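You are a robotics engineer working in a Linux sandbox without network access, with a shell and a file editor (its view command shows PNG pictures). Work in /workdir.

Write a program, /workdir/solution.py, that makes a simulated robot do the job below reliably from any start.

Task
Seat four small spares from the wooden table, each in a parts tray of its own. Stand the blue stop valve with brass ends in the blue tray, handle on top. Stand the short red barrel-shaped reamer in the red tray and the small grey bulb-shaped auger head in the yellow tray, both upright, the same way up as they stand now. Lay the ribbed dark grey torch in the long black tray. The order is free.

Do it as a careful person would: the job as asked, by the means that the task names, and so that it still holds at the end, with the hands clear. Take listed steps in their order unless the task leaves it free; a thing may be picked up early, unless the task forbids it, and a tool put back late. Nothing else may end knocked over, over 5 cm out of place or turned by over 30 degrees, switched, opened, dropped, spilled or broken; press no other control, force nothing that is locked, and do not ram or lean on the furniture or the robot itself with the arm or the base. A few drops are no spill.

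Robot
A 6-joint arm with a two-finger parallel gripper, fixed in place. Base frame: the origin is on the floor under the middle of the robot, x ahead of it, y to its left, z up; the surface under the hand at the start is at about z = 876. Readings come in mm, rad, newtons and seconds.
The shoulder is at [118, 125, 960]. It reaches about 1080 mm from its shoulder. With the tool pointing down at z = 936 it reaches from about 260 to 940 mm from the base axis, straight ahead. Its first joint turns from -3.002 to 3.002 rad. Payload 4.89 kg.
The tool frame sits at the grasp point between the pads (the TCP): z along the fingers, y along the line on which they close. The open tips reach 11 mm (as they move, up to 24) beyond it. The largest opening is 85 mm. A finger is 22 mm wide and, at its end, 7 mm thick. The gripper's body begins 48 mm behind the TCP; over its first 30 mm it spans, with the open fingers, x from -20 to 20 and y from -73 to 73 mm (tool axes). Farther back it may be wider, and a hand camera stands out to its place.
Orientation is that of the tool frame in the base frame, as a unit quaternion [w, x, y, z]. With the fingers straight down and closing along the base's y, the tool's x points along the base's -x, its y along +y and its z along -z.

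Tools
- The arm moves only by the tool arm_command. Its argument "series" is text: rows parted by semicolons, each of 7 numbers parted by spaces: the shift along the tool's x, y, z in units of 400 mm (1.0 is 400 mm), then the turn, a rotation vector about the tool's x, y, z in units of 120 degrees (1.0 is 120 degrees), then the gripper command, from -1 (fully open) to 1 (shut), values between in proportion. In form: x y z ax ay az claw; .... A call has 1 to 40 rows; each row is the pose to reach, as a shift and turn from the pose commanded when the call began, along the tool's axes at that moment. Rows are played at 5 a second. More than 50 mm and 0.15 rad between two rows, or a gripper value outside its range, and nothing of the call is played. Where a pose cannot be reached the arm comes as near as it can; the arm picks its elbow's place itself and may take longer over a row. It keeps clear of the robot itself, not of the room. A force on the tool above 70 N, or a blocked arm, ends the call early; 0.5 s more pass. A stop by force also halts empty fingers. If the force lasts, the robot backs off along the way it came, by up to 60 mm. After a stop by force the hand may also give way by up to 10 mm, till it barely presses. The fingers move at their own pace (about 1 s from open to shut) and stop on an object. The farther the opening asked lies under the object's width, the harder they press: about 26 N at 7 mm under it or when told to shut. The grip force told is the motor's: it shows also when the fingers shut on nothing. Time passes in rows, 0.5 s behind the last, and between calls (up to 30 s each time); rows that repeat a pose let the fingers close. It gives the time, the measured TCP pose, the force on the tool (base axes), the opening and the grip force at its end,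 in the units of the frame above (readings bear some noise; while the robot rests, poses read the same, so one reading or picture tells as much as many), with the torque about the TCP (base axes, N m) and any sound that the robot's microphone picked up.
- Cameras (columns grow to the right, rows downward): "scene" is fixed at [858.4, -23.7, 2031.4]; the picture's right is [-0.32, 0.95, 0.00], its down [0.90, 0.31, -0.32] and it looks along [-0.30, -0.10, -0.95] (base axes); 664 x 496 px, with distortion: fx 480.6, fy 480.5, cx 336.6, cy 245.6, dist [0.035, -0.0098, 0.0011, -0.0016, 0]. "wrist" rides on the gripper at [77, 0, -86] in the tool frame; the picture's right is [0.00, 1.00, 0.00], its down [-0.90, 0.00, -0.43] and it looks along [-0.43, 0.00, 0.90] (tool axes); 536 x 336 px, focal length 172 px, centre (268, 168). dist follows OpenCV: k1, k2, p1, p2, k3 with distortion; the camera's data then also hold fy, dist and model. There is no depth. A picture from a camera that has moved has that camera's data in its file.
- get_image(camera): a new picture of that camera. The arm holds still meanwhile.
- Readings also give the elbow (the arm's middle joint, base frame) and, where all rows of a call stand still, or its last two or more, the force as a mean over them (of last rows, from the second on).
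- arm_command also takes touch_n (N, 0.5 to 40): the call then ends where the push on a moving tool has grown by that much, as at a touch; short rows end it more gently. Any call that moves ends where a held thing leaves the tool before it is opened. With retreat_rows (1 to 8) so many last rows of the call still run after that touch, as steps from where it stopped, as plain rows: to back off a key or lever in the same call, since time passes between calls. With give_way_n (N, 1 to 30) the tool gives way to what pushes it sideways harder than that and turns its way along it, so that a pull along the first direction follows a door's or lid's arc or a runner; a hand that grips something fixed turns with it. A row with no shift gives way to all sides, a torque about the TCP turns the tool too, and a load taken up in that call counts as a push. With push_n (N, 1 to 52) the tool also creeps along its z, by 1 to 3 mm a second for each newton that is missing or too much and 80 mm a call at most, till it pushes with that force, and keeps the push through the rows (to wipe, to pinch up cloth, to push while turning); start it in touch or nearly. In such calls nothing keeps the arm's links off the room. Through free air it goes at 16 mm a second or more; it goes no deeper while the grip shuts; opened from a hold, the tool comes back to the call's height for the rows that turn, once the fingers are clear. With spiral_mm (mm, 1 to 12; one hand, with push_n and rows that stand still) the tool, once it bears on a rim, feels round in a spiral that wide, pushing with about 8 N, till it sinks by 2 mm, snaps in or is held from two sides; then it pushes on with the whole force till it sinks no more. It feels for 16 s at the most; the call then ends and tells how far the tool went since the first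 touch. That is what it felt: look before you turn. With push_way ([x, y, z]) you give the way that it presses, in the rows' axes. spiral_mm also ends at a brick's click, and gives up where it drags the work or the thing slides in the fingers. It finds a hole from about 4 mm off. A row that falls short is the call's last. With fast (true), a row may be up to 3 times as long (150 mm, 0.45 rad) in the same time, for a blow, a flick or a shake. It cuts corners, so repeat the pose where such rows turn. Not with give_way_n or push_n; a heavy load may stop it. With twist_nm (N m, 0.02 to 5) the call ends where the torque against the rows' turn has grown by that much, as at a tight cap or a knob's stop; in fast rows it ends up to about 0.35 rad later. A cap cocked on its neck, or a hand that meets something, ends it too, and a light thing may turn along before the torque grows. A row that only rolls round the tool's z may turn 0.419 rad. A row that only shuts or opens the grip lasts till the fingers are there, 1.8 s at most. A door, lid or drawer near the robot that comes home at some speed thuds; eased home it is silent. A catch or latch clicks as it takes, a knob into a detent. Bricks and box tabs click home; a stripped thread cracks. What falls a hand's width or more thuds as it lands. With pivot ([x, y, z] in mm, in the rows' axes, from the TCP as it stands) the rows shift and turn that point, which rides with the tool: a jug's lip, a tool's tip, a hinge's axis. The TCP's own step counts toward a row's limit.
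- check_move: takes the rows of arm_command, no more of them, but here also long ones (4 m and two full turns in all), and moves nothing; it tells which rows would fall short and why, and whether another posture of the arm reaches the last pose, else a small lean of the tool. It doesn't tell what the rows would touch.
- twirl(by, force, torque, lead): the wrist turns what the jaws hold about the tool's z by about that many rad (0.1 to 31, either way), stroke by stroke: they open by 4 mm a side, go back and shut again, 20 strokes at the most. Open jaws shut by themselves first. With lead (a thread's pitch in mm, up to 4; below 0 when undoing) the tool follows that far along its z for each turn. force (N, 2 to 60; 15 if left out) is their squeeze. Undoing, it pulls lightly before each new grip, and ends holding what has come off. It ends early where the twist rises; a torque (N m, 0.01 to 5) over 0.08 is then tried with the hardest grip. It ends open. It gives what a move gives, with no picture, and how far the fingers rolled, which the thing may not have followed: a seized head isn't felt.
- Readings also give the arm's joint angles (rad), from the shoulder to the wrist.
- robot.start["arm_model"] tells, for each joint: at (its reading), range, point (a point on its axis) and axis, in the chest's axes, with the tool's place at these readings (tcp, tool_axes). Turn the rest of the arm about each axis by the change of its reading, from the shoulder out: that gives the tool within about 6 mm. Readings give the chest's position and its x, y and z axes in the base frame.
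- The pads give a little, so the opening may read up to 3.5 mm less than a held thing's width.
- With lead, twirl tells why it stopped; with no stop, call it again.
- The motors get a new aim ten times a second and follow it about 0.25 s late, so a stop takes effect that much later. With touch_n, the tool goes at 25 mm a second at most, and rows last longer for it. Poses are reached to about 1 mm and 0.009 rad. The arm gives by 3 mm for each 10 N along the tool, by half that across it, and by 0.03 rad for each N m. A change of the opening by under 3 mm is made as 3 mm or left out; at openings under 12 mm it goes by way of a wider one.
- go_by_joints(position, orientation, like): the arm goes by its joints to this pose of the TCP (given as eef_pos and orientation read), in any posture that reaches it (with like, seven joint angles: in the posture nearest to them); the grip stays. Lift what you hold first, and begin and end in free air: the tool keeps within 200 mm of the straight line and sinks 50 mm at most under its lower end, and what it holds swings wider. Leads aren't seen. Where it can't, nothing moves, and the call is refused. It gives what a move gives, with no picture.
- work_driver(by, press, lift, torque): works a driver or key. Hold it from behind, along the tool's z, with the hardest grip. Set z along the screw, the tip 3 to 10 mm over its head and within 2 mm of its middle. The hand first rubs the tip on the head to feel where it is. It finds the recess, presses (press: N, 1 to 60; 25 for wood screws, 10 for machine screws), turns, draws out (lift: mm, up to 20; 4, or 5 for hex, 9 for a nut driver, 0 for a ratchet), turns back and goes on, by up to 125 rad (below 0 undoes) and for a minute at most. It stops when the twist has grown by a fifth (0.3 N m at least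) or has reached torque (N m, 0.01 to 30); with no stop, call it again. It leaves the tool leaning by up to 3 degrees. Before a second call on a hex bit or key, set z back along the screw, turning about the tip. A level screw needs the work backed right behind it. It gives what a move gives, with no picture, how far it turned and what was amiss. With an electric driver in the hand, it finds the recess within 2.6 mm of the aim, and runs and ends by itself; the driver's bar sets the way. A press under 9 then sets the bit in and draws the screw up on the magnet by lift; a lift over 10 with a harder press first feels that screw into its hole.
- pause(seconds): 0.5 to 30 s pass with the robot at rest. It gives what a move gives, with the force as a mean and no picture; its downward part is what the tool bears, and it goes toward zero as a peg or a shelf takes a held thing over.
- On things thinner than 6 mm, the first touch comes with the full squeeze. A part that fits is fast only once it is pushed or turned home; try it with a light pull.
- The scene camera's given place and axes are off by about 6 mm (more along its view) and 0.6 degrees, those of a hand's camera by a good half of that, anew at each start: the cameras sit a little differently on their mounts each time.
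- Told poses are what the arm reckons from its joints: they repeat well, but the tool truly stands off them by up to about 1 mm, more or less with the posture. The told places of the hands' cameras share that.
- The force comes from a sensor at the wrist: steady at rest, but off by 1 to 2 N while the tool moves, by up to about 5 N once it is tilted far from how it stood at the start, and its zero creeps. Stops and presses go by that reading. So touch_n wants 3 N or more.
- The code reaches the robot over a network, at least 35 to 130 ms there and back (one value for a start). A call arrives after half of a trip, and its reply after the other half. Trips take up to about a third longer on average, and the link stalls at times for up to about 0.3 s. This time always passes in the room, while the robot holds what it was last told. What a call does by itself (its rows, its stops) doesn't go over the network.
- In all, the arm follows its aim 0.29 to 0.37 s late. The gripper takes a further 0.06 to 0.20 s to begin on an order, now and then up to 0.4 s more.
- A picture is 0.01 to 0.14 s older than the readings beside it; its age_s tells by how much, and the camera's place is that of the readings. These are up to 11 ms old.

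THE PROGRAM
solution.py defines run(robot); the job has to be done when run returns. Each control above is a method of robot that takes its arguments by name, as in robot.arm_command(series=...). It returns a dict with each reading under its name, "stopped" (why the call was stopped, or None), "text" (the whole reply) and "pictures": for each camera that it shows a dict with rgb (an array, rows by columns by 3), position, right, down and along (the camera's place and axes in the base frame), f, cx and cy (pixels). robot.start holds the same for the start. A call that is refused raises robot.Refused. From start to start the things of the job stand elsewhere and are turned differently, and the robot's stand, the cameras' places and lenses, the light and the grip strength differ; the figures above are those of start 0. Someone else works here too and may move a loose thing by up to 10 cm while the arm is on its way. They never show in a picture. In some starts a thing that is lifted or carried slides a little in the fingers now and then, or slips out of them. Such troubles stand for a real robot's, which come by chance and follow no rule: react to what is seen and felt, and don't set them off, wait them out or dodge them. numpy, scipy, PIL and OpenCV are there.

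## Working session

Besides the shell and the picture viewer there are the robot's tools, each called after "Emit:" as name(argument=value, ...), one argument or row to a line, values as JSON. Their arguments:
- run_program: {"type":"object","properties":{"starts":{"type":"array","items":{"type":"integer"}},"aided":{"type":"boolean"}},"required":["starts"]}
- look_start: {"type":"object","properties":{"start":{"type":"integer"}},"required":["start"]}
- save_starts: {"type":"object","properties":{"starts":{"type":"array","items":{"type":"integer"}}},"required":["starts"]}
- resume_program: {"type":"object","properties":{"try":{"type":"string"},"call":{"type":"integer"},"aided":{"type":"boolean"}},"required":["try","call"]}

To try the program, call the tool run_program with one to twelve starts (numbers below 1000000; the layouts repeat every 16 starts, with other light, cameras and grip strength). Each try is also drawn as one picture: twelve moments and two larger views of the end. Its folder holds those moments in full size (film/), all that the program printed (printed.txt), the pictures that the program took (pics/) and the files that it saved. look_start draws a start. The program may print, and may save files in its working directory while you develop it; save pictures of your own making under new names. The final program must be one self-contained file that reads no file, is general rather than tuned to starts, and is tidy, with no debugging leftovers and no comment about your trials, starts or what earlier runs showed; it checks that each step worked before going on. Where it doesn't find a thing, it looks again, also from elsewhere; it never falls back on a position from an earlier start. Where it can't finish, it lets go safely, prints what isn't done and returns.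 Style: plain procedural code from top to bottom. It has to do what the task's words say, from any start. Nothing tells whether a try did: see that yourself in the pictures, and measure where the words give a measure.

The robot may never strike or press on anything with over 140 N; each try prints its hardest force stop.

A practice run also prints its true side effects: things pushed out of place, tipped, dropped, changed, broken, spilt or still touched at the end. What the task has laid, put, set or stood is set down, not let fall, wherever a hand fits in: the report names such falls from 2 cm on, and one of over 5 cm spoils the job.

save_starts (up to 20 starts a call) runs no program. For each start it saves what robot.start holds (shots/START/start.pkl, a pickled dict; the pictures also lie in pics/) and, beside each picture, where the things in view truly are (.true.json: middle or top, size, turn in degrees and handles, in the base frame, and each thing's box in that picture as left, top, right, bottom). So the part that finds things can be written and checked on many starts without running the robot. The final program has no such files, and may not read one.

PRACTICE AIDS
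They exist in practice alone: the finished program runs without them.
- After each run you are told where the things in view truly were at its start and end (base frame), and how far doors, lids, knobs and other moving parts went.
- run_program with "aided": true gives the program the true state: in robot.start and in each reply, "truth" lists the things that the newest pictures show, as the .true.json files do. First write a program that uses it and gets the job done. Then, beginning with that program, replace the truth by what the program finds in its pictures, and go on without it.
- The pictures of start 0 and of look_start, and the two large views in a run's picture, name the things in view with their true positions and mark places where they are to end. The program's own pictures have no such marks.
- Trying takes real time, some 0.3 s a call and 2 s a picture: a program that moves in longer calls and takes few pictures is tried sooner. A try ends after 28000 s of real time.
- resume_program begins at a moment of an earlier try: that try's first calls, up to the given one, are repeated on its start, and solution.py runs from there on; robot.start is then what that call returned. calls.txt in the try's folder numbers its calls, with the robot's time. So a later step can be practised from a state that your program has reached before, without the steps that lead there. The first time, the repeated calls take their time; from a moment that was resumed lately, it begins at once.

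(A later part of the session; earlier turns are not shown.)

View /workdir/pics/m1.png

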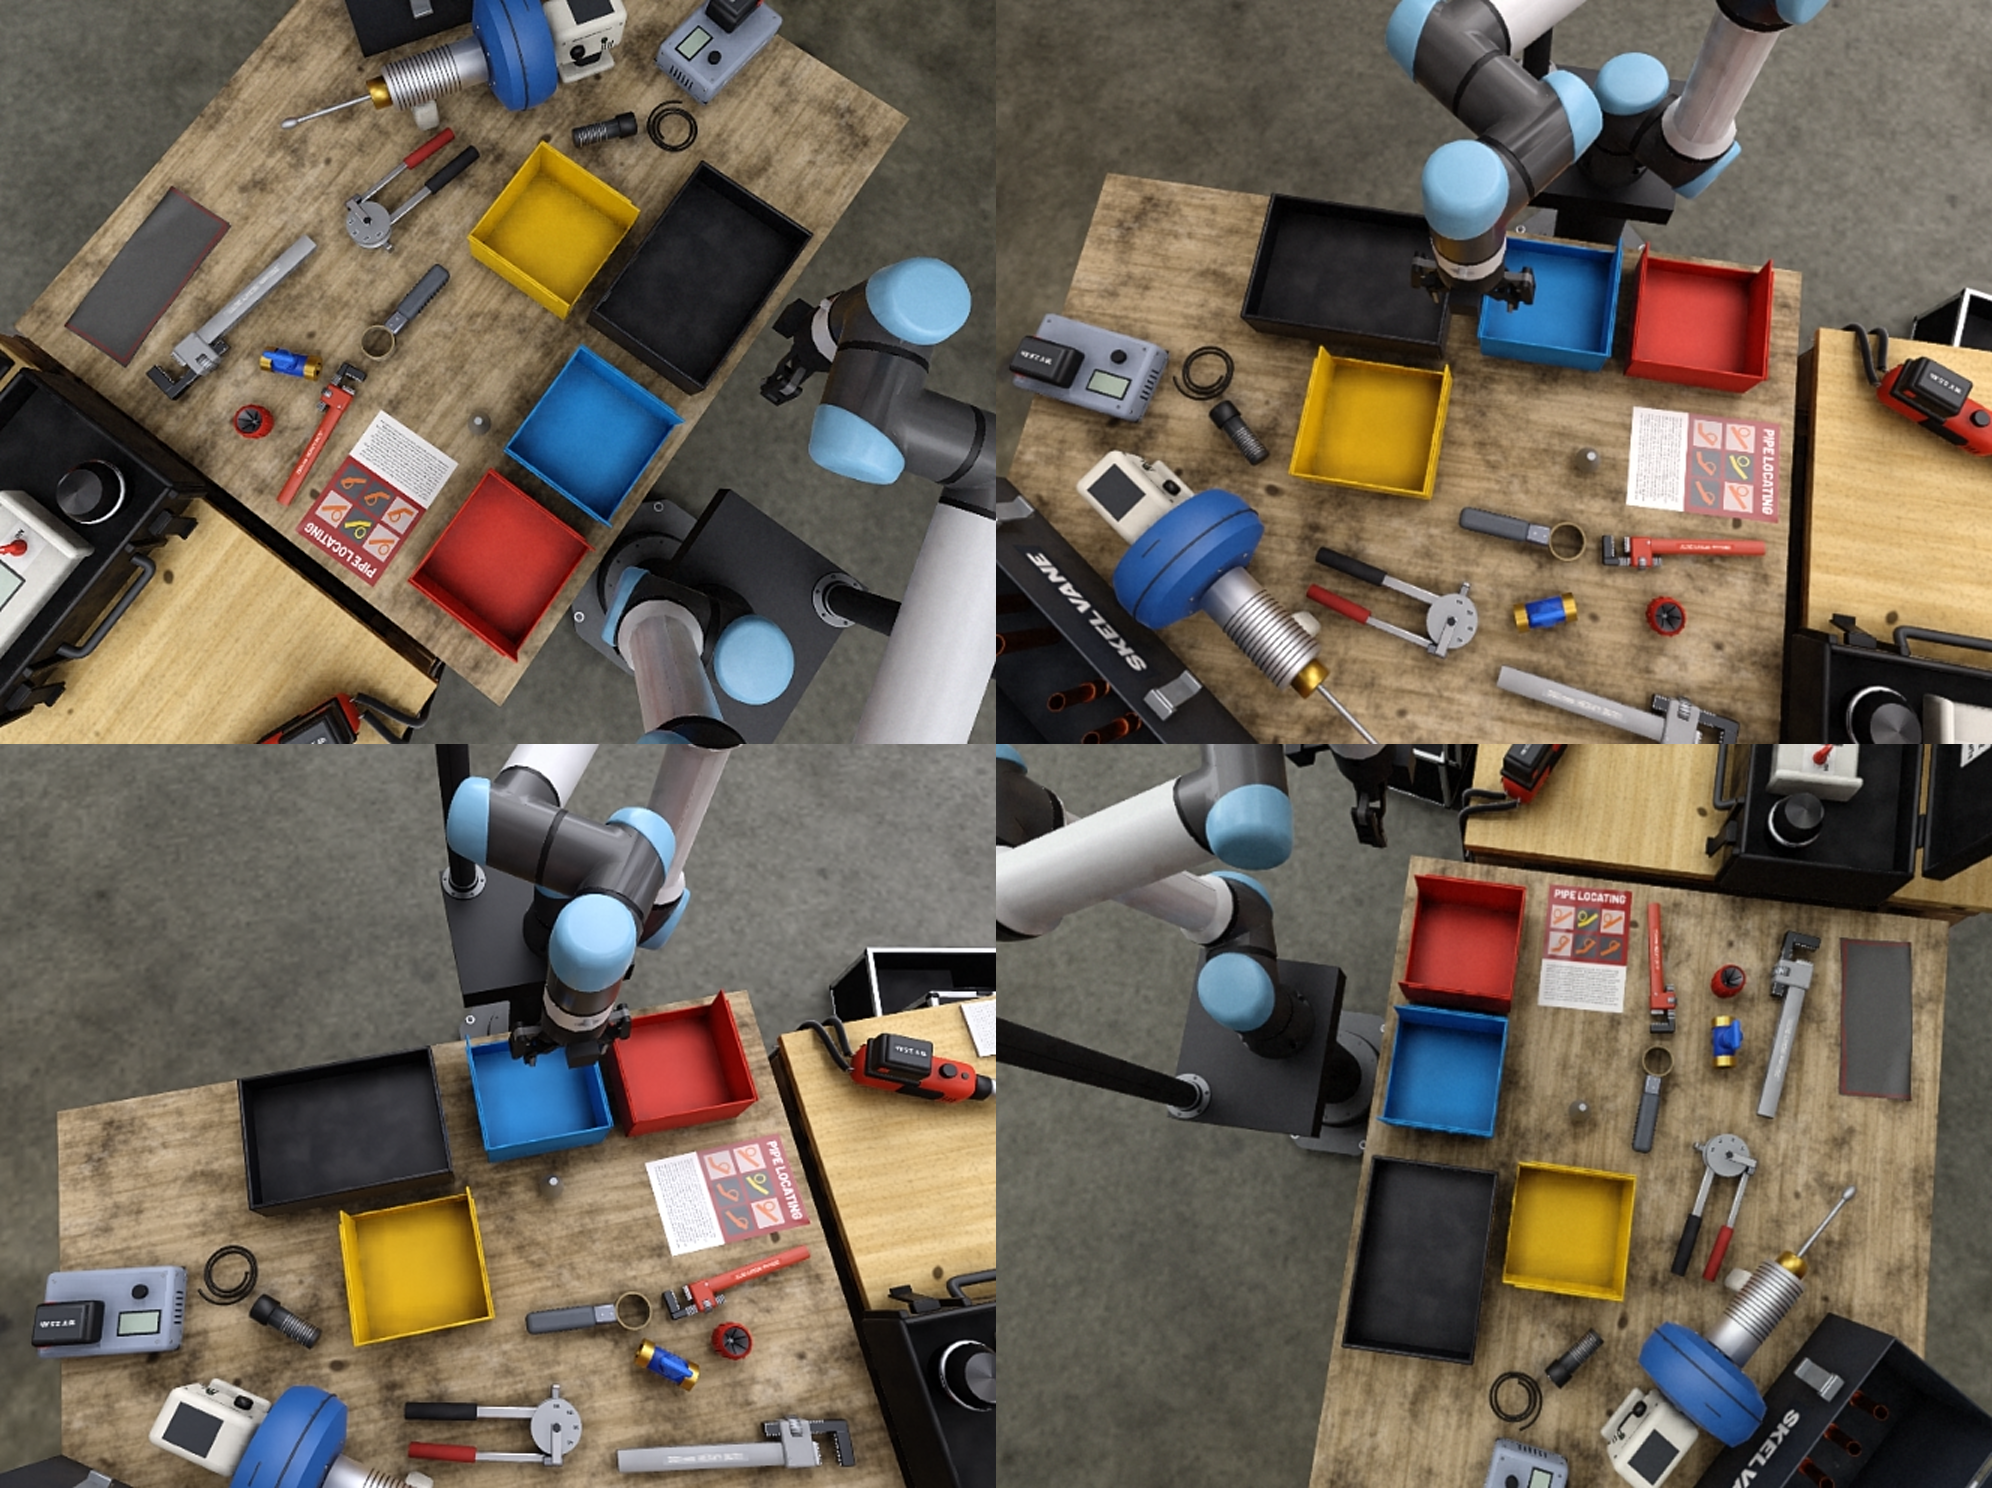

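```bash
cd /workdir; mkdir -p dev; cat > dev/kin.py <<'E'
import numpy as np, pickle
from scipy.spatial.transform import Rotation as Rot
def mk(start):
    m=start['arm_model']; C=np.array(start['chest axes']).T; c=np.array(start['chest position'])
    idx=[i for i in range(7) if np.linalg.norm(m['axis'][i])>.5]
    return dict(at=np.array(m['at'])[idx],rng=np.array(m['range'])[idx],pt=np.array(m['point'])[idx]@C.T+c,ax=np.array(m['axis'])[idx]@C.T,tcp=C@np.array(m['tcp'])+c,R=C@np.array(m['tool_axes']).T,idx=idx)
def fk(M,q):
    R=np.eye(3);t=np.zeros(3);P=[];A=[]
    for i in range(6):
        a=R@M['ax'][i];p=R@M['pt'][i]+t;P.append(p);A.append(a)
        r=Rot.from_rotvec(a/np.linalg.norm(a)*(q[i]-M['at'][i])).as_matrix()
        R=r@R;t=r@(t-p)+p
    return R@M['tcp']+t,R@M['R'],np.array(P),np.array(A)
def ik(M,p,R,q):
    q=np.array(q,float)
    for _ in range(100):
        x,Rx,P,A=fk(M,q)
        e=np.r_[p-x,300*Rot.from_matrix(R@Rx.T).as_rotvec()]
        if np.linalg.norm(e)<.1:break
        J=np.vstack([np.cross(A,x-P).T,300*A.T])
        d=np.linalg.solve(J.T@J+100*np.eye(6),J.T@e)
        q+=d*min(1,.3/abs(d).max())
        q[2]=max(q[2],.035)
    return q,np.linalg.norm(e)
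def ori(yaw,lean=0,az=0):
    R=Rot.from_euler('z',yaw).as_matrix()@np.diag([-1.,1,-1])
    return Rot.from_rotvec(lean*np.array([np.sin(az),-np.cos(az),0])).as_matrix()@R
if __name__=='__main__':
    M=mk(pickle.load(open('shots/0/start.pkl','rb')))
    np.set_printoptions(precision=2,suppress=True)
    for z in (905,1000,1100):
      for lean in (0,10,20,30,45):
        out=[]
        for r in (850,880,900,920,940,970,1000,1050,1100):
            q,e=ik(M,np.array([r,0,z]),ori(0,np.radians(lean)),M['at'])
            out.append(f'{r}:{q[2]:.2f}' if e<1 else f'{r}:--  ')
        print(z,lean,*out)
    for p in ([900,0,905],[420,-130,905],[420,110,905],[670,-370,905],[713,-588,895]):
        q,e=ik(M,np.array(p),ori(0),M['at']);print(p,q,e);print(fk(M,q)[2])
E
python3 dev/kin.py
```

```text
905 0 850:1.07 880:0.91 900:0.80 920:0.66 940:0.49 970:--   1000:--   1050:--   1100:--  
905 10 850:1.27 880:1.14 900:1.05 920:0.94 940:0.83 970:0.63 1000:0.32 1050:--   1100:--  
905 20 850:1.43 880:1.32 900:1.24 920:1.15 940:1.06 970:0.90 1000:0.72 1050:0.14 1100:--  
905 30 850:1.57 880:1.46 900:1.39 920:1.31 940:1.23 970:1.09 1000:0.94 1050:0.61 1100:--  
905 45 850:1.72 880:1.61 900:1.54 920:1.47 940:1.40 970:1.27 1000:1.14 1050:0.89 1100:0.53
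1000 0 850:0.91 880:0.73 900:0.59 920:0.40 940:--   970:--   1000:--   1050:--   1100:--  
1000 10 850:1.14 880:1.00 900:0.90 920:0.78 940:0.65 970:0.37 1000:--   1050:--   1100:--  
1000 20 850:1.33 880:1.21 900:1.12 920:1.03 940:0.93 970:0.76 1000:0.54 1050:--   1100:--  
1000 30 850:1.48 880:1.38 900:1.30 920:1.22 940:1.13 970:0.99 1000:0.83 1050:0.44 1100:--  
1000 45 850:1.66 880:1.56 900:1.49 920:1.42 940:1.34 970:1.22 1000:1.08 1050:0.82 1100:0.41
1100 0 850:0.62 880:0.34 900:--   920:--   940:--   970:--   1000:--   1050:--   1100:--  
1100 10 850:0.92 880:0.76 900:0.63 920:0.46 940:0.19 970:--   1000:--   1050:--   1100:--  
1100 20 850:1.15 880:1.02 900:0.92 920:0.82 940:0.70 970:0.46 1000:--   1050:--   1100:--  
1100 30 850:1.33 880:1.22 900:1.14 920:1.05 940:0.96 970:0.80 1000:0.60 1050:--   1100:--  
1100 45 850:1.55 880:1.45 900:1.38 920:1.30 940:1.22 970:1.09 1000:0.95 1050:0.64 1100:--  
[900, 0, 905] [-0.16  0.94  0.8   1.74  1.57 -0.16] 0.002644907822651574
[[  59.9    -0.01  960.  ]
 [  81.96  136.24  960.  ]
 [ 399.28  -47.77 1211.55]
 [ 781.01 -109.42 1147.06]
 [ 801.25   15.93 1147.06]
 [ 899.97   -0.01 1047.  ]]
[420, -130, 905] [-0.7  -0.13  2.34  2.21  1.57 -0.7 ] 0.005629187378228828
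[[  59.9    -0.01  960.  ]
 [ 149.28  105.17  960.  ]
 [  21.99   41.34 1381.37]
 [ 261.57 -162.08 1147.05]
 [ 343.75  -65.29 1147.05]
 [ 419.97 -130.01 1047.  ]]
[420, 110, 905] [-0.07 -0.15  2.36  2.21  1.57 -0.07] 0.012545028034756439
[[  59.9    -0.01  960.  ]
 [  69.24  137.7   960.  ]
 [  -2.7    11.21 1380.3 ]
 [ 311.66   -9.98 1147.05]
 [ 320.2   116.71 1147.05]
 [ 419.97  109.98 1046.99]]
[670, -370, 905] [-0.73  0.61  1.38  1.99  1.57 -0.73] 0.0018716157687286483
[[  59.9    -0.01  960.  ]
 [ 152.4   102.43  960.  ]
 [ 245.39 -157.97 1308.38]
 [ 510.67 -397.31 1147.06]
 [ 595.73 -303.03 1147.06]
 [ 669.97 -370.01 1047.  ]]
[713, -588, 895] [-0.89  1.09  0.53  1.62  1.57 -0.89] 0.01786728988021986
[[  59.9    -0.01  960.  ]
 [ 166.84   87.24  960.  ]
 [ 303.72 -287.58 1156.45]
 [ 551.36 -590.86 1137.05]
 [ 649.71 -510.54 1137.05]
 [ 712.96 -588.   1037.  ]]
```

```bash
cd /workdir; cat > solution.py <<'E'
import numpy as np, pickle
from scipy.spatial.transform import Rotation as Rot
def ori(yaw,lean=0,az=0):
    R=Rot.from_euler('z',yaw).as_matrix()@np.diag([-1.,1,-1])
    return Rot.from_rotvec(lean*np.array([np.sin(az),-np.cos(az),0])).as_matrix()@R
def pose(r):
    w,x,y,z=r['orientation']; return np.array(r['eef_pos']),Rot.from_quat([x,y,z,w]).as_matrix()
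def run(robot):
    S={'r':robot.start}; data=[]
    def move(p,R,g=-1):
        p0,R0=pose(S['r']); d=R0.T@(np.array(p)-p0); rv=Rot.from_matrix(R0.T@R).as_rotvec()
        n=int(max(np.linalg.norm(d)/40,np.linalg.norm(rv)/.13))+1
        rows=[np.r_[d*k/n/400,rv*k/n/np.radians(120),g] for k in list(range(1,n+1))+[n]]
        S['r']=robot.arm_command(series='; '.join(' '.join(f'{v:.5f}' for v in r) for r in rows))
        r=S['r'];print(np.round(p),r['eef_pos'],r['stopped'],r['time'],list(r.get('pictures',{})),r['joint angles'])
    def shot(tag,cam='wrist'):
        r=robot.get_image(camera=cam); data.append((tag,r['pictures'][cam],r.get('truth'),pose(S['r'])))
        return r
    T={t['name']:t for t in robot.start['truth']}
    for n in ('auger head','hand reamer','blue stop valve','inspection torch'):
        c=np.array(T[n]['centre']); az=np.arctan2(c[1],c[0]); far=np.hypot(*c[:2])>800
        lean=np.radians(20 if far else 0)
        p,R=pose(S['r']); move([p[0],p[1],max(p[2],1080)],R)
        R=ori(az,lean,az); move(np.r_[(c-R[:,2]*170)[:2],1080],R); shot(n+' 170')
        move(c-R[:,2]*100,R); shot(n+' 100')
        move(c-R[:,2]*55,R); r=shot(n+' 55')
        if n=='auger head':
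            print(r['text']); print(S['r']['text'])
            R=ori(az,np.radians(30),az); move(c-R[:,2]*60,R); shot(n+' side')
    R=ori(0)
    p,R0=pose(S['r']); move([p[0]-50,p[1]+30,1120],R0)
    for n in ('black accessory tray','15 mm brass cap bin','25 mm weld cap bin','25 mm weld bend bin'):
        c=np.array(T[n]['top']); move([c[0],c[1],1100],R); shot(n)
    print(shot('scene','scene')['text'])
    pickle.dump(data,open('data.pkl','wb'))
E
```

```text
(no output)
```

Emit:
run_program(
  starts=[0],
  aided=true,
)

```text
start 0: the program ran to its end; ended at 41 s after 40 calls; force stops 0; side effects: none; picture: runs/002_start0/film.png
truly, at the start (base frame, mm): blue stop valve middle [915.0, -100.0, 908.0], turned -90.0 degrees; 25 mm weld cap bin top [420.0, -130.0, 880.0], turned -90.0 degrees; hand reamer middle [894.0, 3.0, 901.0], turned -25.0 degrees; 25 mm weld bend bin top [420.0, 110.0, 880.0], turned -90.0 degrees; auger head middle [641.0, -216.0, 910.0], turned 165.0 degrees; 15 mm brass cap bin top [670.0, -370.0, 880.0], turned -90.0 degrees; inspection torch middle [713.0, -588.0, 895.0], turned -130.0 degrees; black accessory tray top [430.0, -450.0, 912.0], turned -90.0 degrees; twenty-five mm weld cap bin middle [420.0, -130.0, 926.0], turned -90.0 degrees; twenty-five mm weld bend bin middle [420.0, 110.0, 926.0], turned -90.0 degrees; leaflet middle [645.0, 155.0, 876.0], its own corners [[569.0, 32.0, 876.0], [729.0, 38.0, 876.0], [721.0, 278.0, 876.0], [561.0, 272.0, 876.0]], 100% lying open; strap wrench middle [795.0, -121.0, 890.0], turned -94.0 degrees
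truly, at the end (base frame, mm): blue stop valve middle [915.0, -100.0, 908.0], turned -90.0 degrees; 25 mm weld cap bin top [420.0, -130.0, 880.0], turned -90.0 degrees; hand reamer middle [894.0, 3.0, 901.0], turned -25.0 degrees; 25 mm weld bend bin top [420.0, 110.0, 880.0], turned -90.0 degrees; auger head middle [641.0, -216.0, 910.0], turned 165.0 degrees; 15 mm brass cap bin top [670.0, -372.0, 880.0], turned -90.0 degrees; inspection torch middle [713.0, -588.0, 895.0], turned -130.0 degrees; black accessory tray top [430.0, -450.0, 912.0], turned -90.0 degrees; twenty-five mm weld bend bin middle [420.0, 110.0, 926.0], turned -90.0 degrees; twenty-five mm weld cap bin middle [420.0, -130.0, 926.0], turned -90.0 degrees; leaflet middle [645.0, 155.0, 876.0], its own corners [[569.0, 32.0, 876.0], [729.0, 38.0, 876.0], [721.0, 278.0, 876.0], [561.0, 272.0, 876.0]], 100% lying open; battery pack middle [492.0, 464.0, 970.0], turned -114.0 degrees; pipe wrench middle [787.0, 149.0, 887.0], turned -82.0 degrees; cordless deburrer middle [515.0, 516.0, 919.0], turned -114.0 degrees
truly, parts that move: stop valve knob turns from 0 (shut) to 90 (open) degrees: 0 at the start, 0 to 0 on the way, 0 at the end; pipe wrench hook jaw slides from -18 (shut) to 20 (open) mm: 0 at the start, 0 to 0 on the way, 0 at the end; hand tube bender arm turns from 0 (shut) to 170 (open) degrees: 0 at the start, 0 to 0 on the way, 0 at the end; aluminium pipe wrench hook jaw slides from -24 (shut) to 28 (open) mm: 0 at the start, 0 to 0 on the way, 0 at the end; drain gun trigger slides from 0 (shut) to 5 (open) mm: -0 at the start, -0 to -0 on the way, -0 at the end; drain gun drum turns from 0 (shut) to 360 (open) degrees: -0 at the start, -0 to -0 on the way, -0 at the end; battery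 tester test key slides from 0 (shut) to 5 (open) mm: -0 at the start, -0 to -0 on the way, -0 at the end
640.8, -215.5, 1010.0] None 4.7 [] [-0.572, 0.309, 0.0, 1.553, 1.864, 1.573, -0.25]
[ 641. -216.  965.] [640.8, -215.5, 965.2] None 6.1 [] [-0.572, 0.346, 0.0, 1.625, 1.972, 1.573, -0.25]
taken
time: 6.1
eef_pos: [640.8, -215.5, 965.2]
orientation: [0.0, 0.161, 0.987, -0.001]
ft_force: [-0.4, 0.4, 0.1]
torque: [-0.06, -0.06, 0.0]
width: 85.3
grip_force: 0.1
joint angles: [-0.572, 0.346, 0.0, 1.625, 1.972, 1.573, -0.25]
elbow: [184.9, -71.9, 1360.0]
joints allow a turn about the tool's z of: [3.316, -2.793]
chest position: [-0.1, -0.0, 960.0]
chest axes: [[1.0, 0.0, 0.0], [0.0, 1.0, 0.0], [0.0, 0.0, 1.0]]
[ 613. -206.  962.] [612.8, -206.4, 961.7] None 8.1 [] [-0.658, 0.154, 0.0, 2.129, 2.782, 1.401, -0.286]
[ 613. -206. 1080.] [613.0, -206.6, 1080.6] None 9.6 [] [-0.658, -0.007, 0.0, 1.951, 2.44, 1.401, -0.286]
[ 836.    3. 1080.] [836.0, 2.8, 1078.6] None 12.1 [] [-0.19, 0.489, 0.0, 1.239, 2.068, 1.51, -0.18]
[860.   3. 995.] [860.5, 3.1, 995.4] None 13.7 [] [-0.185, 0.593, 0.0, 1.299, 2.239, 1.503, -0.182]
[875.   3. 953.] [874.6, 2.6, 952.6] None 15.0 [] [-0.18, 0.665, 0.0, 1.292, 2.299, 1.511, -0.169]
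[ 875.    3. 1080.] [874.8, 2.6, 1080.1] None 16.7 [] [-0.18, 0.588, 0.0, 1.082, 2.012, 1.511, -0.169]
[ 857.  -94. 1080.] [857.0, -94.3, 1079.9] None 18.2 [] [-0.305, 0.555, 0.0, 1.136, 2.033, 1.503, -0.185]
[ 881.  -96. 1002.] [881.7, -95.8, 1001.6] None 19.8 [] [-0.298, 0.658, 0.0, 1.173, 2.173, 1.506, -0.178]
[896. -98. 960.] [895.8, -98.0, 960.0] None 21.1 [] [-0.295, 0.723, 0.0, 1.171, 2.236, 1.508, -0.175]
[ 896.  -98. 1080.] [895.9, -98.0, 1080.3] None 22.9 [] [-0.295, 0.663, 0.0, 0.96, 1.965, 1.508, -0.175]
[ 668. -551. 1080.] [667.3, -550.0, 1079.3] None 26.4 [] [-0.925, 0.599, 0.0, 1.068, 2.009, 1.487, -0.223]
[ 687. -566.  989.] [686.3, -566.5, 989.5] None 27.9 [] [-0.916, 0.71, 0.0, 1.115, 2.166, 1.499, -0.209]
[ 698. -576.  947.] [698.8, -576.6, 946.5] None 29.4 [] [-0.911, 0.782, 0.0, 1.103, 2.224, 1.497, -0.211]
[ 649. -547. 1120.] [647.9, -546.6, 1119.9] None 31.3 [] [-0.942, 0.55, 0.0, 1.042, 1.929, 1.485, -0.243]
[ 430. -450. 1100.] [430.9, -449.6, 1098.8] None 33.4 [] [-1.115, 0.178, 0.0, 1.489, 1.674, 1.566, -1.112]
[ 670. -370. 1100.] [669.7, -369.0, 1100.1] None 35.8 [] [-0.733, 0.51, 0.0, 1.033, 1.545, 1.573, -0.737]
[ 420. -130. 1100.] [420.6, -130.0, 1100.9] None 38.6 [] [-0.703, -0.314, 0.0, 1.939, 1.621, 1.571, -0.7]
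[ 420.  110. 1100.] [419.5, 110.2, 1100.8] None 40.9 [] [-0.07, -0.337, 0.0, 1.955, 1.618, 1.566, -0.073]
taken
```

```bash
cd /workdir; ls runs/002_start0 runs/002_start0/pics | head -60; cat > dev/v.py <<'E'
import pickle,cv2,numpy as np
D=pickle.load(open('runs/002_start0/data.pkl','rb'))
def proj(c,P):
    d=np.asarray(P)-c['position'];z=d@c['along'];return np.stack([c['cx']+c['f']*(d@c['right'])/z,c['cy']+c['f']*(d@c['down'])/z],-1)
tiles=[]
for tag,c,tr,ps in D[:13]:
    n=tag.rsplit(' ',1)[0]; t=[t for t in tr if t['name']==n][0]
    u=proj(c,t['centre']);dist=np.linalg.norm(np.array(t['centre'])-c['position']); h=75*172/dist
    M=np.array([[200/h,0,200-u[0]*200/h],[0,200/h,200-u[1]*200/h]])
    im=cv2.warpAffine(c['rgb'][...,::-1],M,(400,400),flags=cv2.INTER_CUBIC).copy();cv2.putText(im,tag,(5,20),0,.6,(0,255,0),2);tiles.append(im)
tiles=[tiles[i] for i in (0,1,2,3,4,5,6,7,8,9,10,11)]
cv2.imwrite('pics/a.png',np.vstack([np.hstack(tiles[i:i+4]) for i in (0,4,8)]))
cv2.imwrite('pics/b.png',np.vstack([np.hstack([D[i][1]['rgb'][...,::-1] for i in r]) for r in ((1,5,12),(13,14,15))]))
E
python3 dev/v.py
```

```text
runs/002_start0:
calls.txt
data.pkl
film
film.png
pics
printed.txt
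solution.py

runs/002_start0/pics:
000_scene.json
000_scene.png
000_wrist.json
000_wrist.png
003_wrist.json
003_wrist.png
005_wrist.json
005_wrist.png
008_wrist.json
008_wrist.png
010_wrist.json
010_wrist.png
014_wrist.json
014_wrist.png
016_wrist.json
016_wrist.png
018_wrist.json
018_wrist.png
022_wrist.json
022_wrist.png
024_wrist.json
024_wrist.png
026_wrist.json
026_wrist.png
030_wrist.json
030_wrist.png
032_wrist.json
032_wrist.png
034_wrist.json
034_wrist.png
038_wrist.json
038_wrist.png
040_wrist.json
040_wrist.png
043_wrist.json
043_wrist.png
045_wrist.json
045_wrist.png
046_scene.json
046_scene.png
```

View /workdir/pics/a.png

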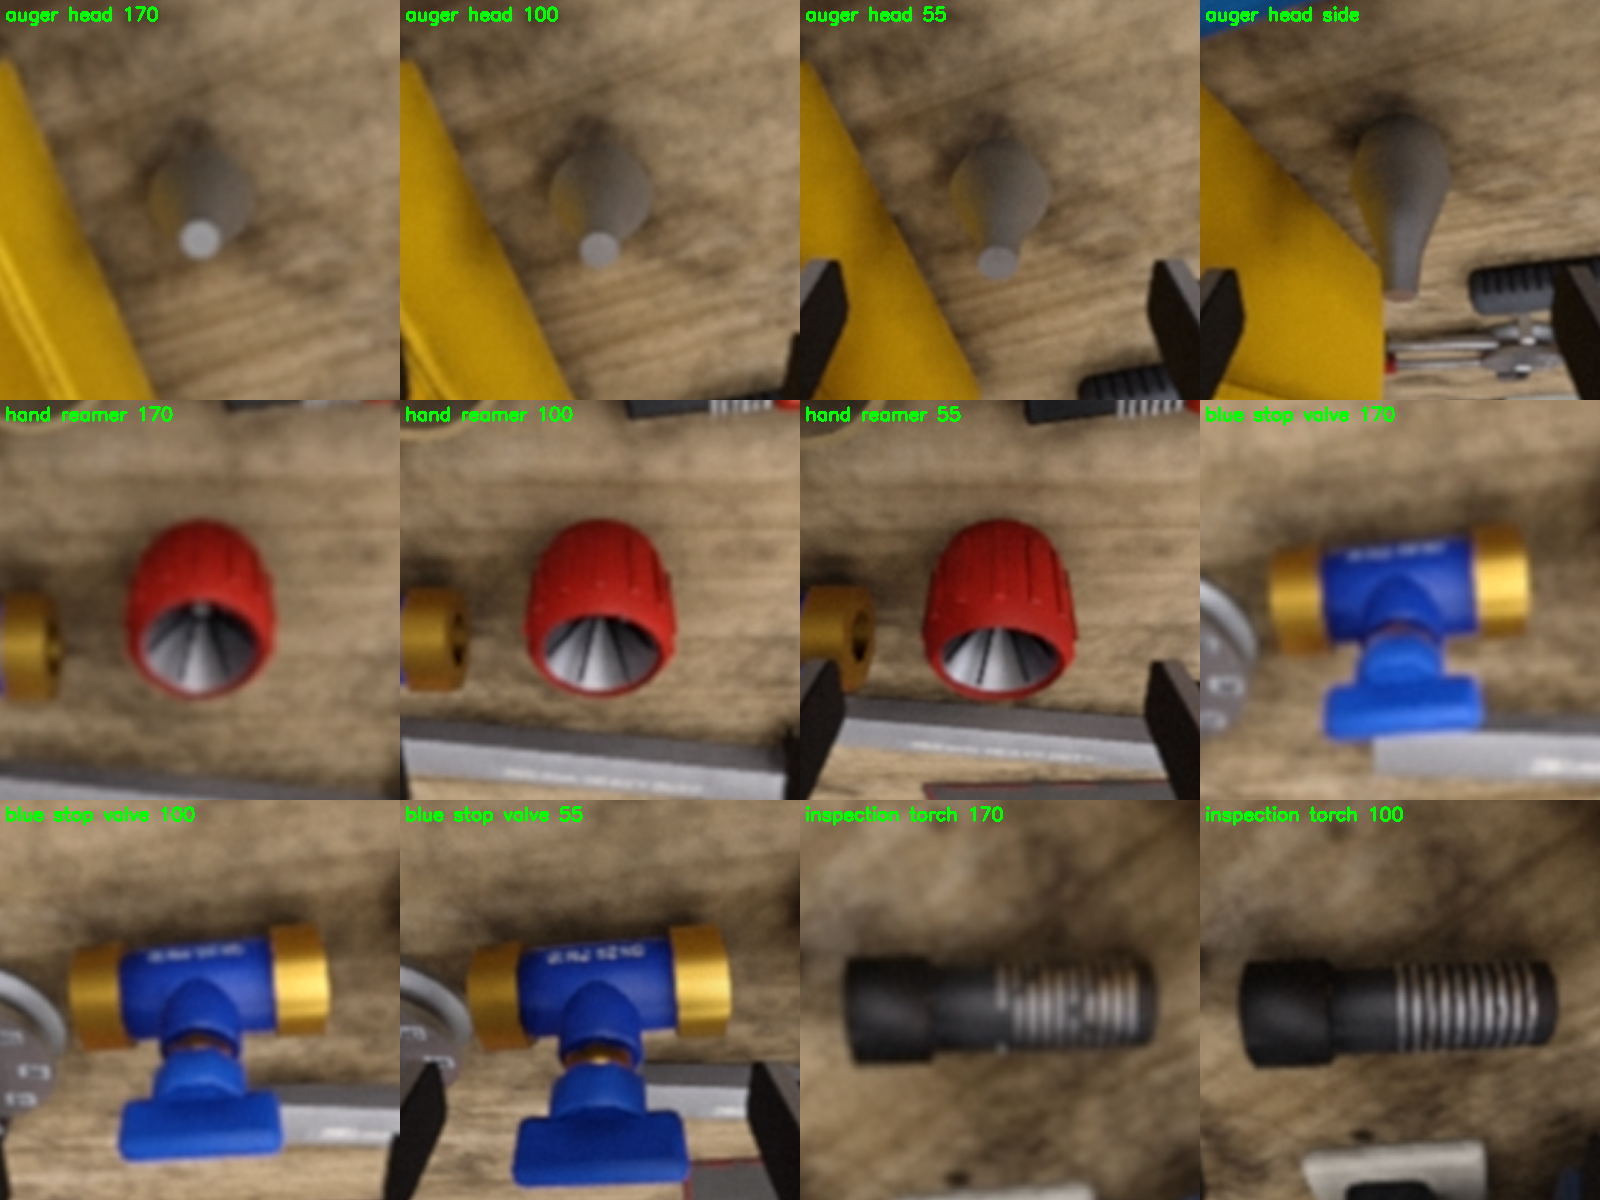

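View /workdir/pics/b.png

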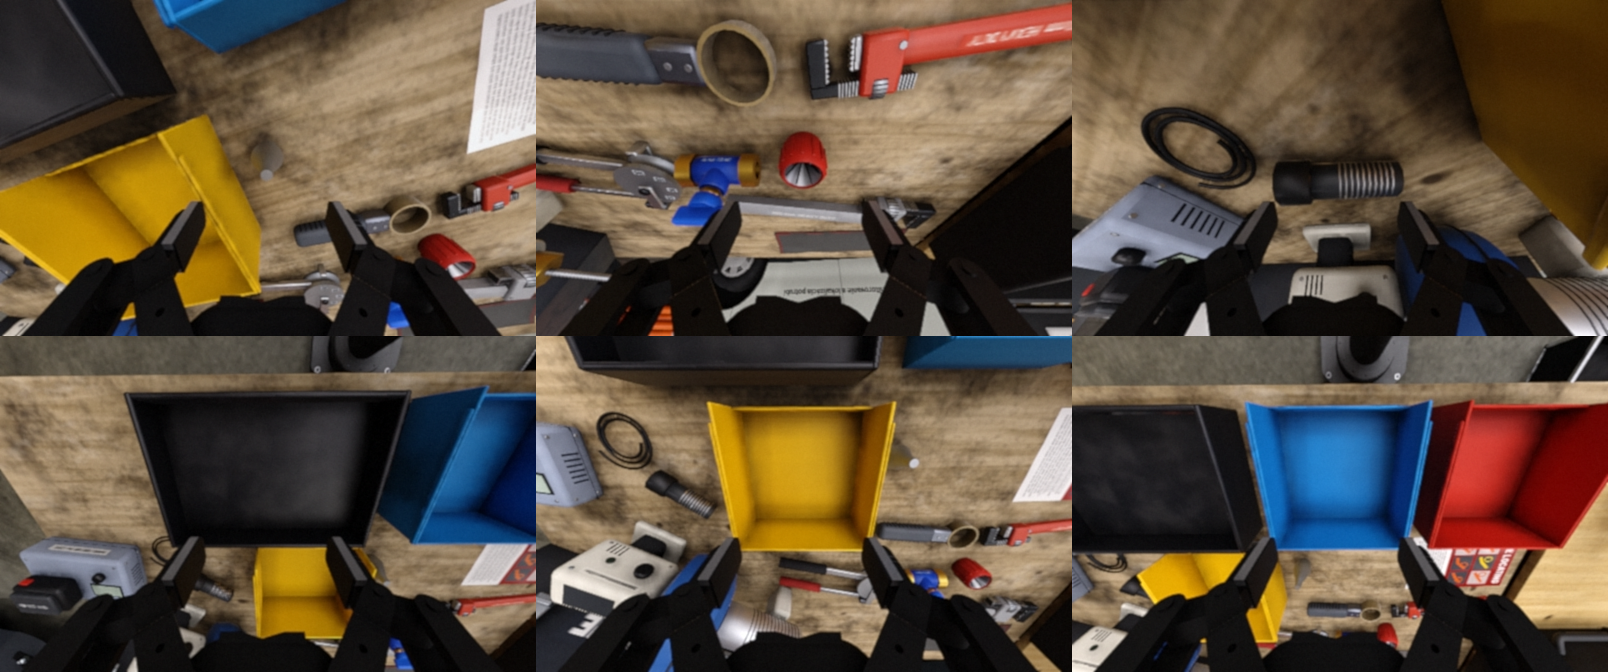

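```bash
cd /workdir; python3 -c "
import cv2,numpy as np
ims=[cv2.resize(cv2.imread(f'shots/{s}/pics/000_wrist.png'),None,fx=.85,fy=.85,interpolation=cv2.INTER_AREA) for s in range(16)]
cv2.imwrite('pics/w.png',np.vstack([np.hstack(ims[i:i+4]) for i in range(0,16,4)]))
"
```

```text
(no output)
```

View /workdir/pics/w.png

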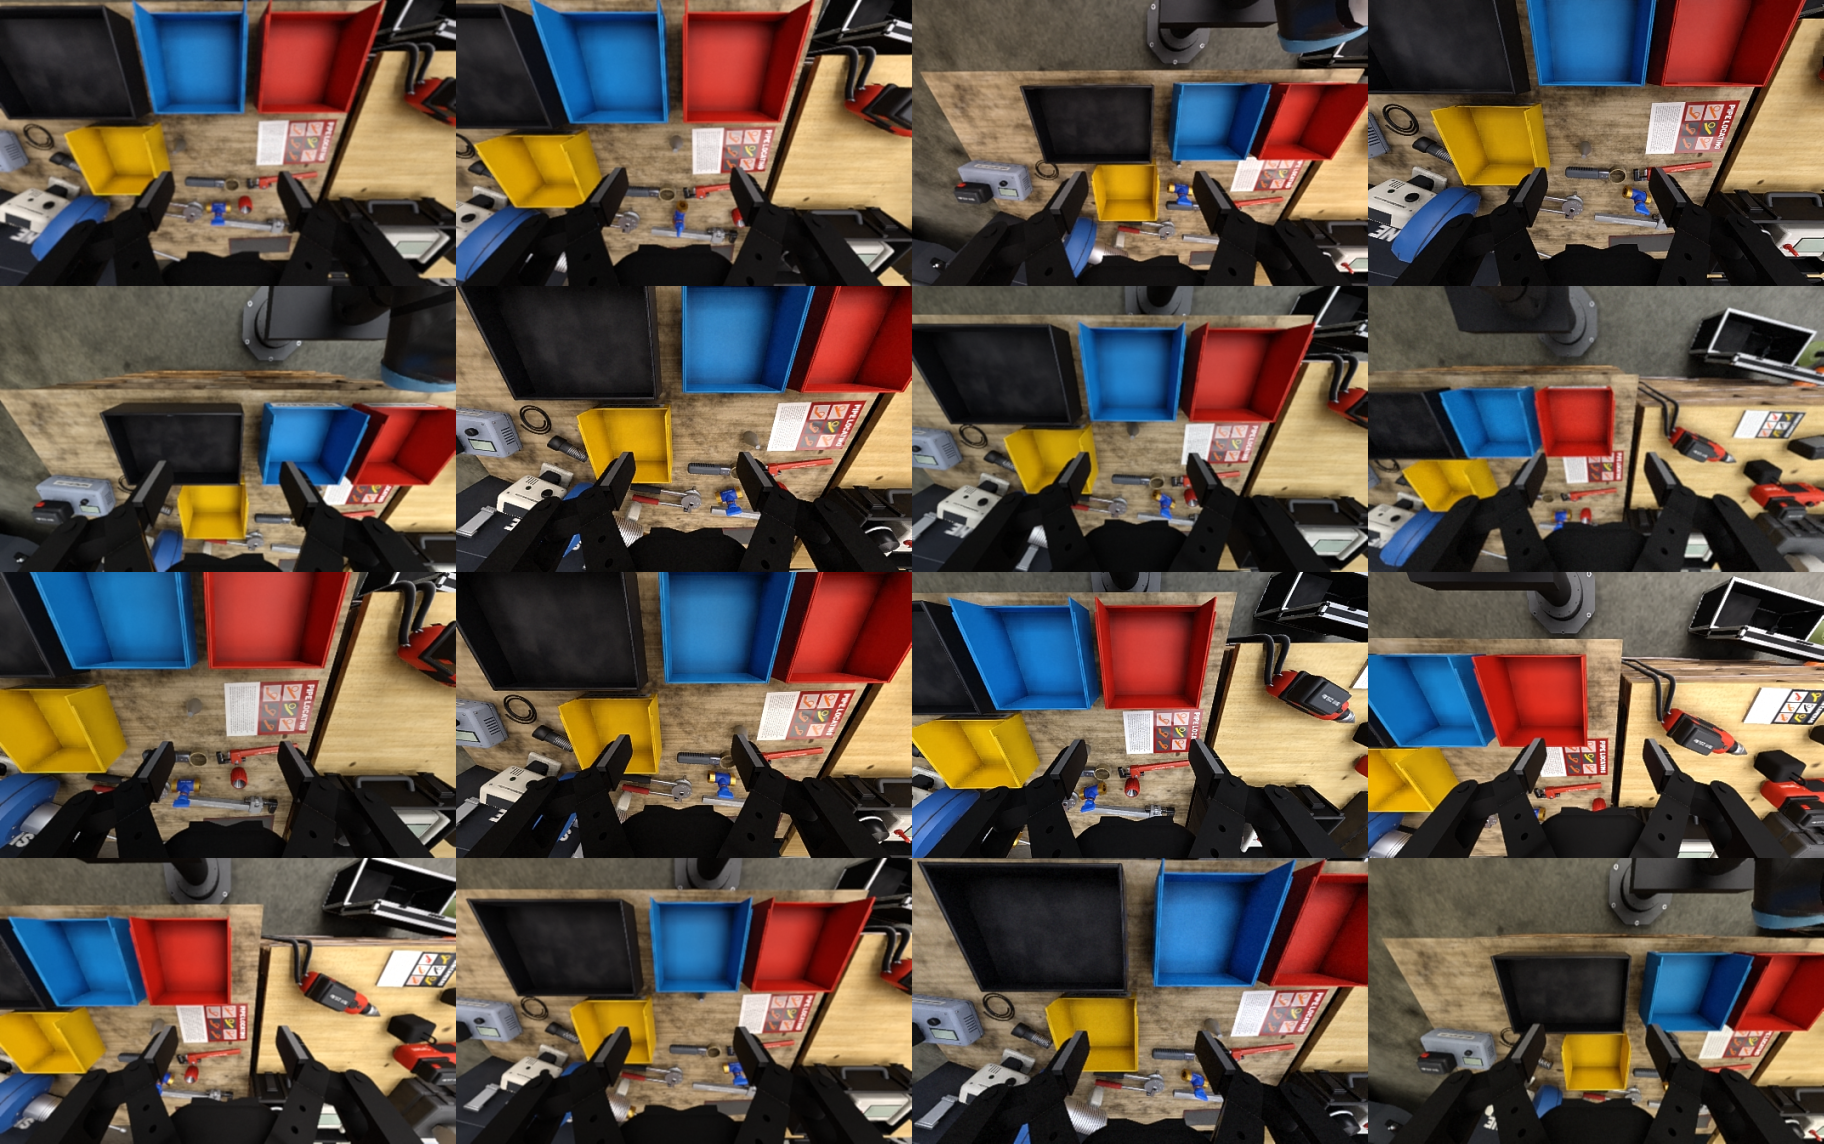

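```bash
cd /workdir; cat > dev/core0.py <<'E'
import numpy as np, pickle
from scipy.spatial.transform import Rotation as Rot
def rot(v): return Rot.from_rotvec(v).as_matrix()
def tool_axes(a):
    yaw,lx,ly=a
    return rot([ly,-lx,0])@rot([0,0,yaw])@np.diag([-1.,1,-1])
def pose(r):
    w,x,y,z=r['orientation']; return np.array(r['eef_pos']),Rot.from_quat([x,y,z,w]).as_matrix()
class A: pass
def begin(robot):
    A.robot=robot;A.r=robot.start;A.att=np.zeros(3);A.g=-1;A.data=[]
def move(p,att,g=None,step=40,**kw):
    if g is not None:A.g=g
    p0,R0=pose(A.r);p=np.array(p,float);att=np.array(att,float)
    n=int(1.3*max(np.linalg.norm(p-p0)/step,np.linalg.norm(att-A.att)/.125))+2
    rows=[]
    for k in list(range(1,n+1))+[n]:
        s=k/n;s=.4*s+.6*s*s*(3-2*s)
        R=tool_axes(A.att+(att-A.att)*s)
        rows.append(np.r_[R0.T@(p-p0)*s/400,Rot.from_matrix(R0.T@R).as_rotvec()/np.radians(120),A.g])
    A.r=r=A.robot.arm_command(series='; '.join(' '.join(f'{v:.5f}' for v in r) for r in rows),**kw);A.att=att
    print(np.round(p),r['eef_pos'],r['stopped'],r['time'],r['joint angles'],r['width'],r['grip_force'],r['ft_force'],r['torque'],r.get('sound'))
    return r
def shot(tag,cam='wrist'):
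    r=A.robot.get_image(camera=cam); A.data.append((tag,r['pictures'][cam],r.get('truth'),pose(r),r['width']))
    return r
E
cat dev/core0.py - > solution.py <<'E'
def run(robot):
    begin(robot)
    A.data.append(('start',robot.start['pictures']['scene'],robot.start['truth'],pose(robot.start),85))
    T={t['name']:t for t in robot.start['truth']}
    def pair(tag,p,att,b):
        R=tool_axes(att)
        move(p-R[:,1]*b/2,att);shot(tag);move(p+R[:,1]*b/2,att);shot(tag)
    for az,r,yaw in ((.25,560,0),(-.25,560,0),(-.75,560,0),(-.65,740,1.5),(-.25,740,2.4),(.15,740,2.4)):
        l=.3*(r>600)*np.array([np.cos(az),np.sin(az)])
        pair('survey',np.array([r*np.cos(az),r*np.sin(az),1200]),[az+yaw,*l],60)
    shot('scene','scene')
    for n in ('hand reamer','blue stop valve','inspection torch','auger head'):
        c=np.array(T[n]['centre']); az=np.arctan2(c[1],c[0]); far=np.hypot(*c[:2])>800
        att=[az-2.7*0+2.7*0+(2.7 if far else 0),*(np.array([np.cos(az),np.sin(az)])*(.4 if far else 0))]
        R=tool_axes(att)
        p=c-R[:,2]*(1050-c[2])/-R[2,2]
        pair(n,p,att,50)
        if n=='auger head':
            pair(n,p+[0,0,-20],[az+1.5,0,0],40)
    pickle.dump(A.data,open('data.pkl','wb'))
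E
```

```text
(no output)
```

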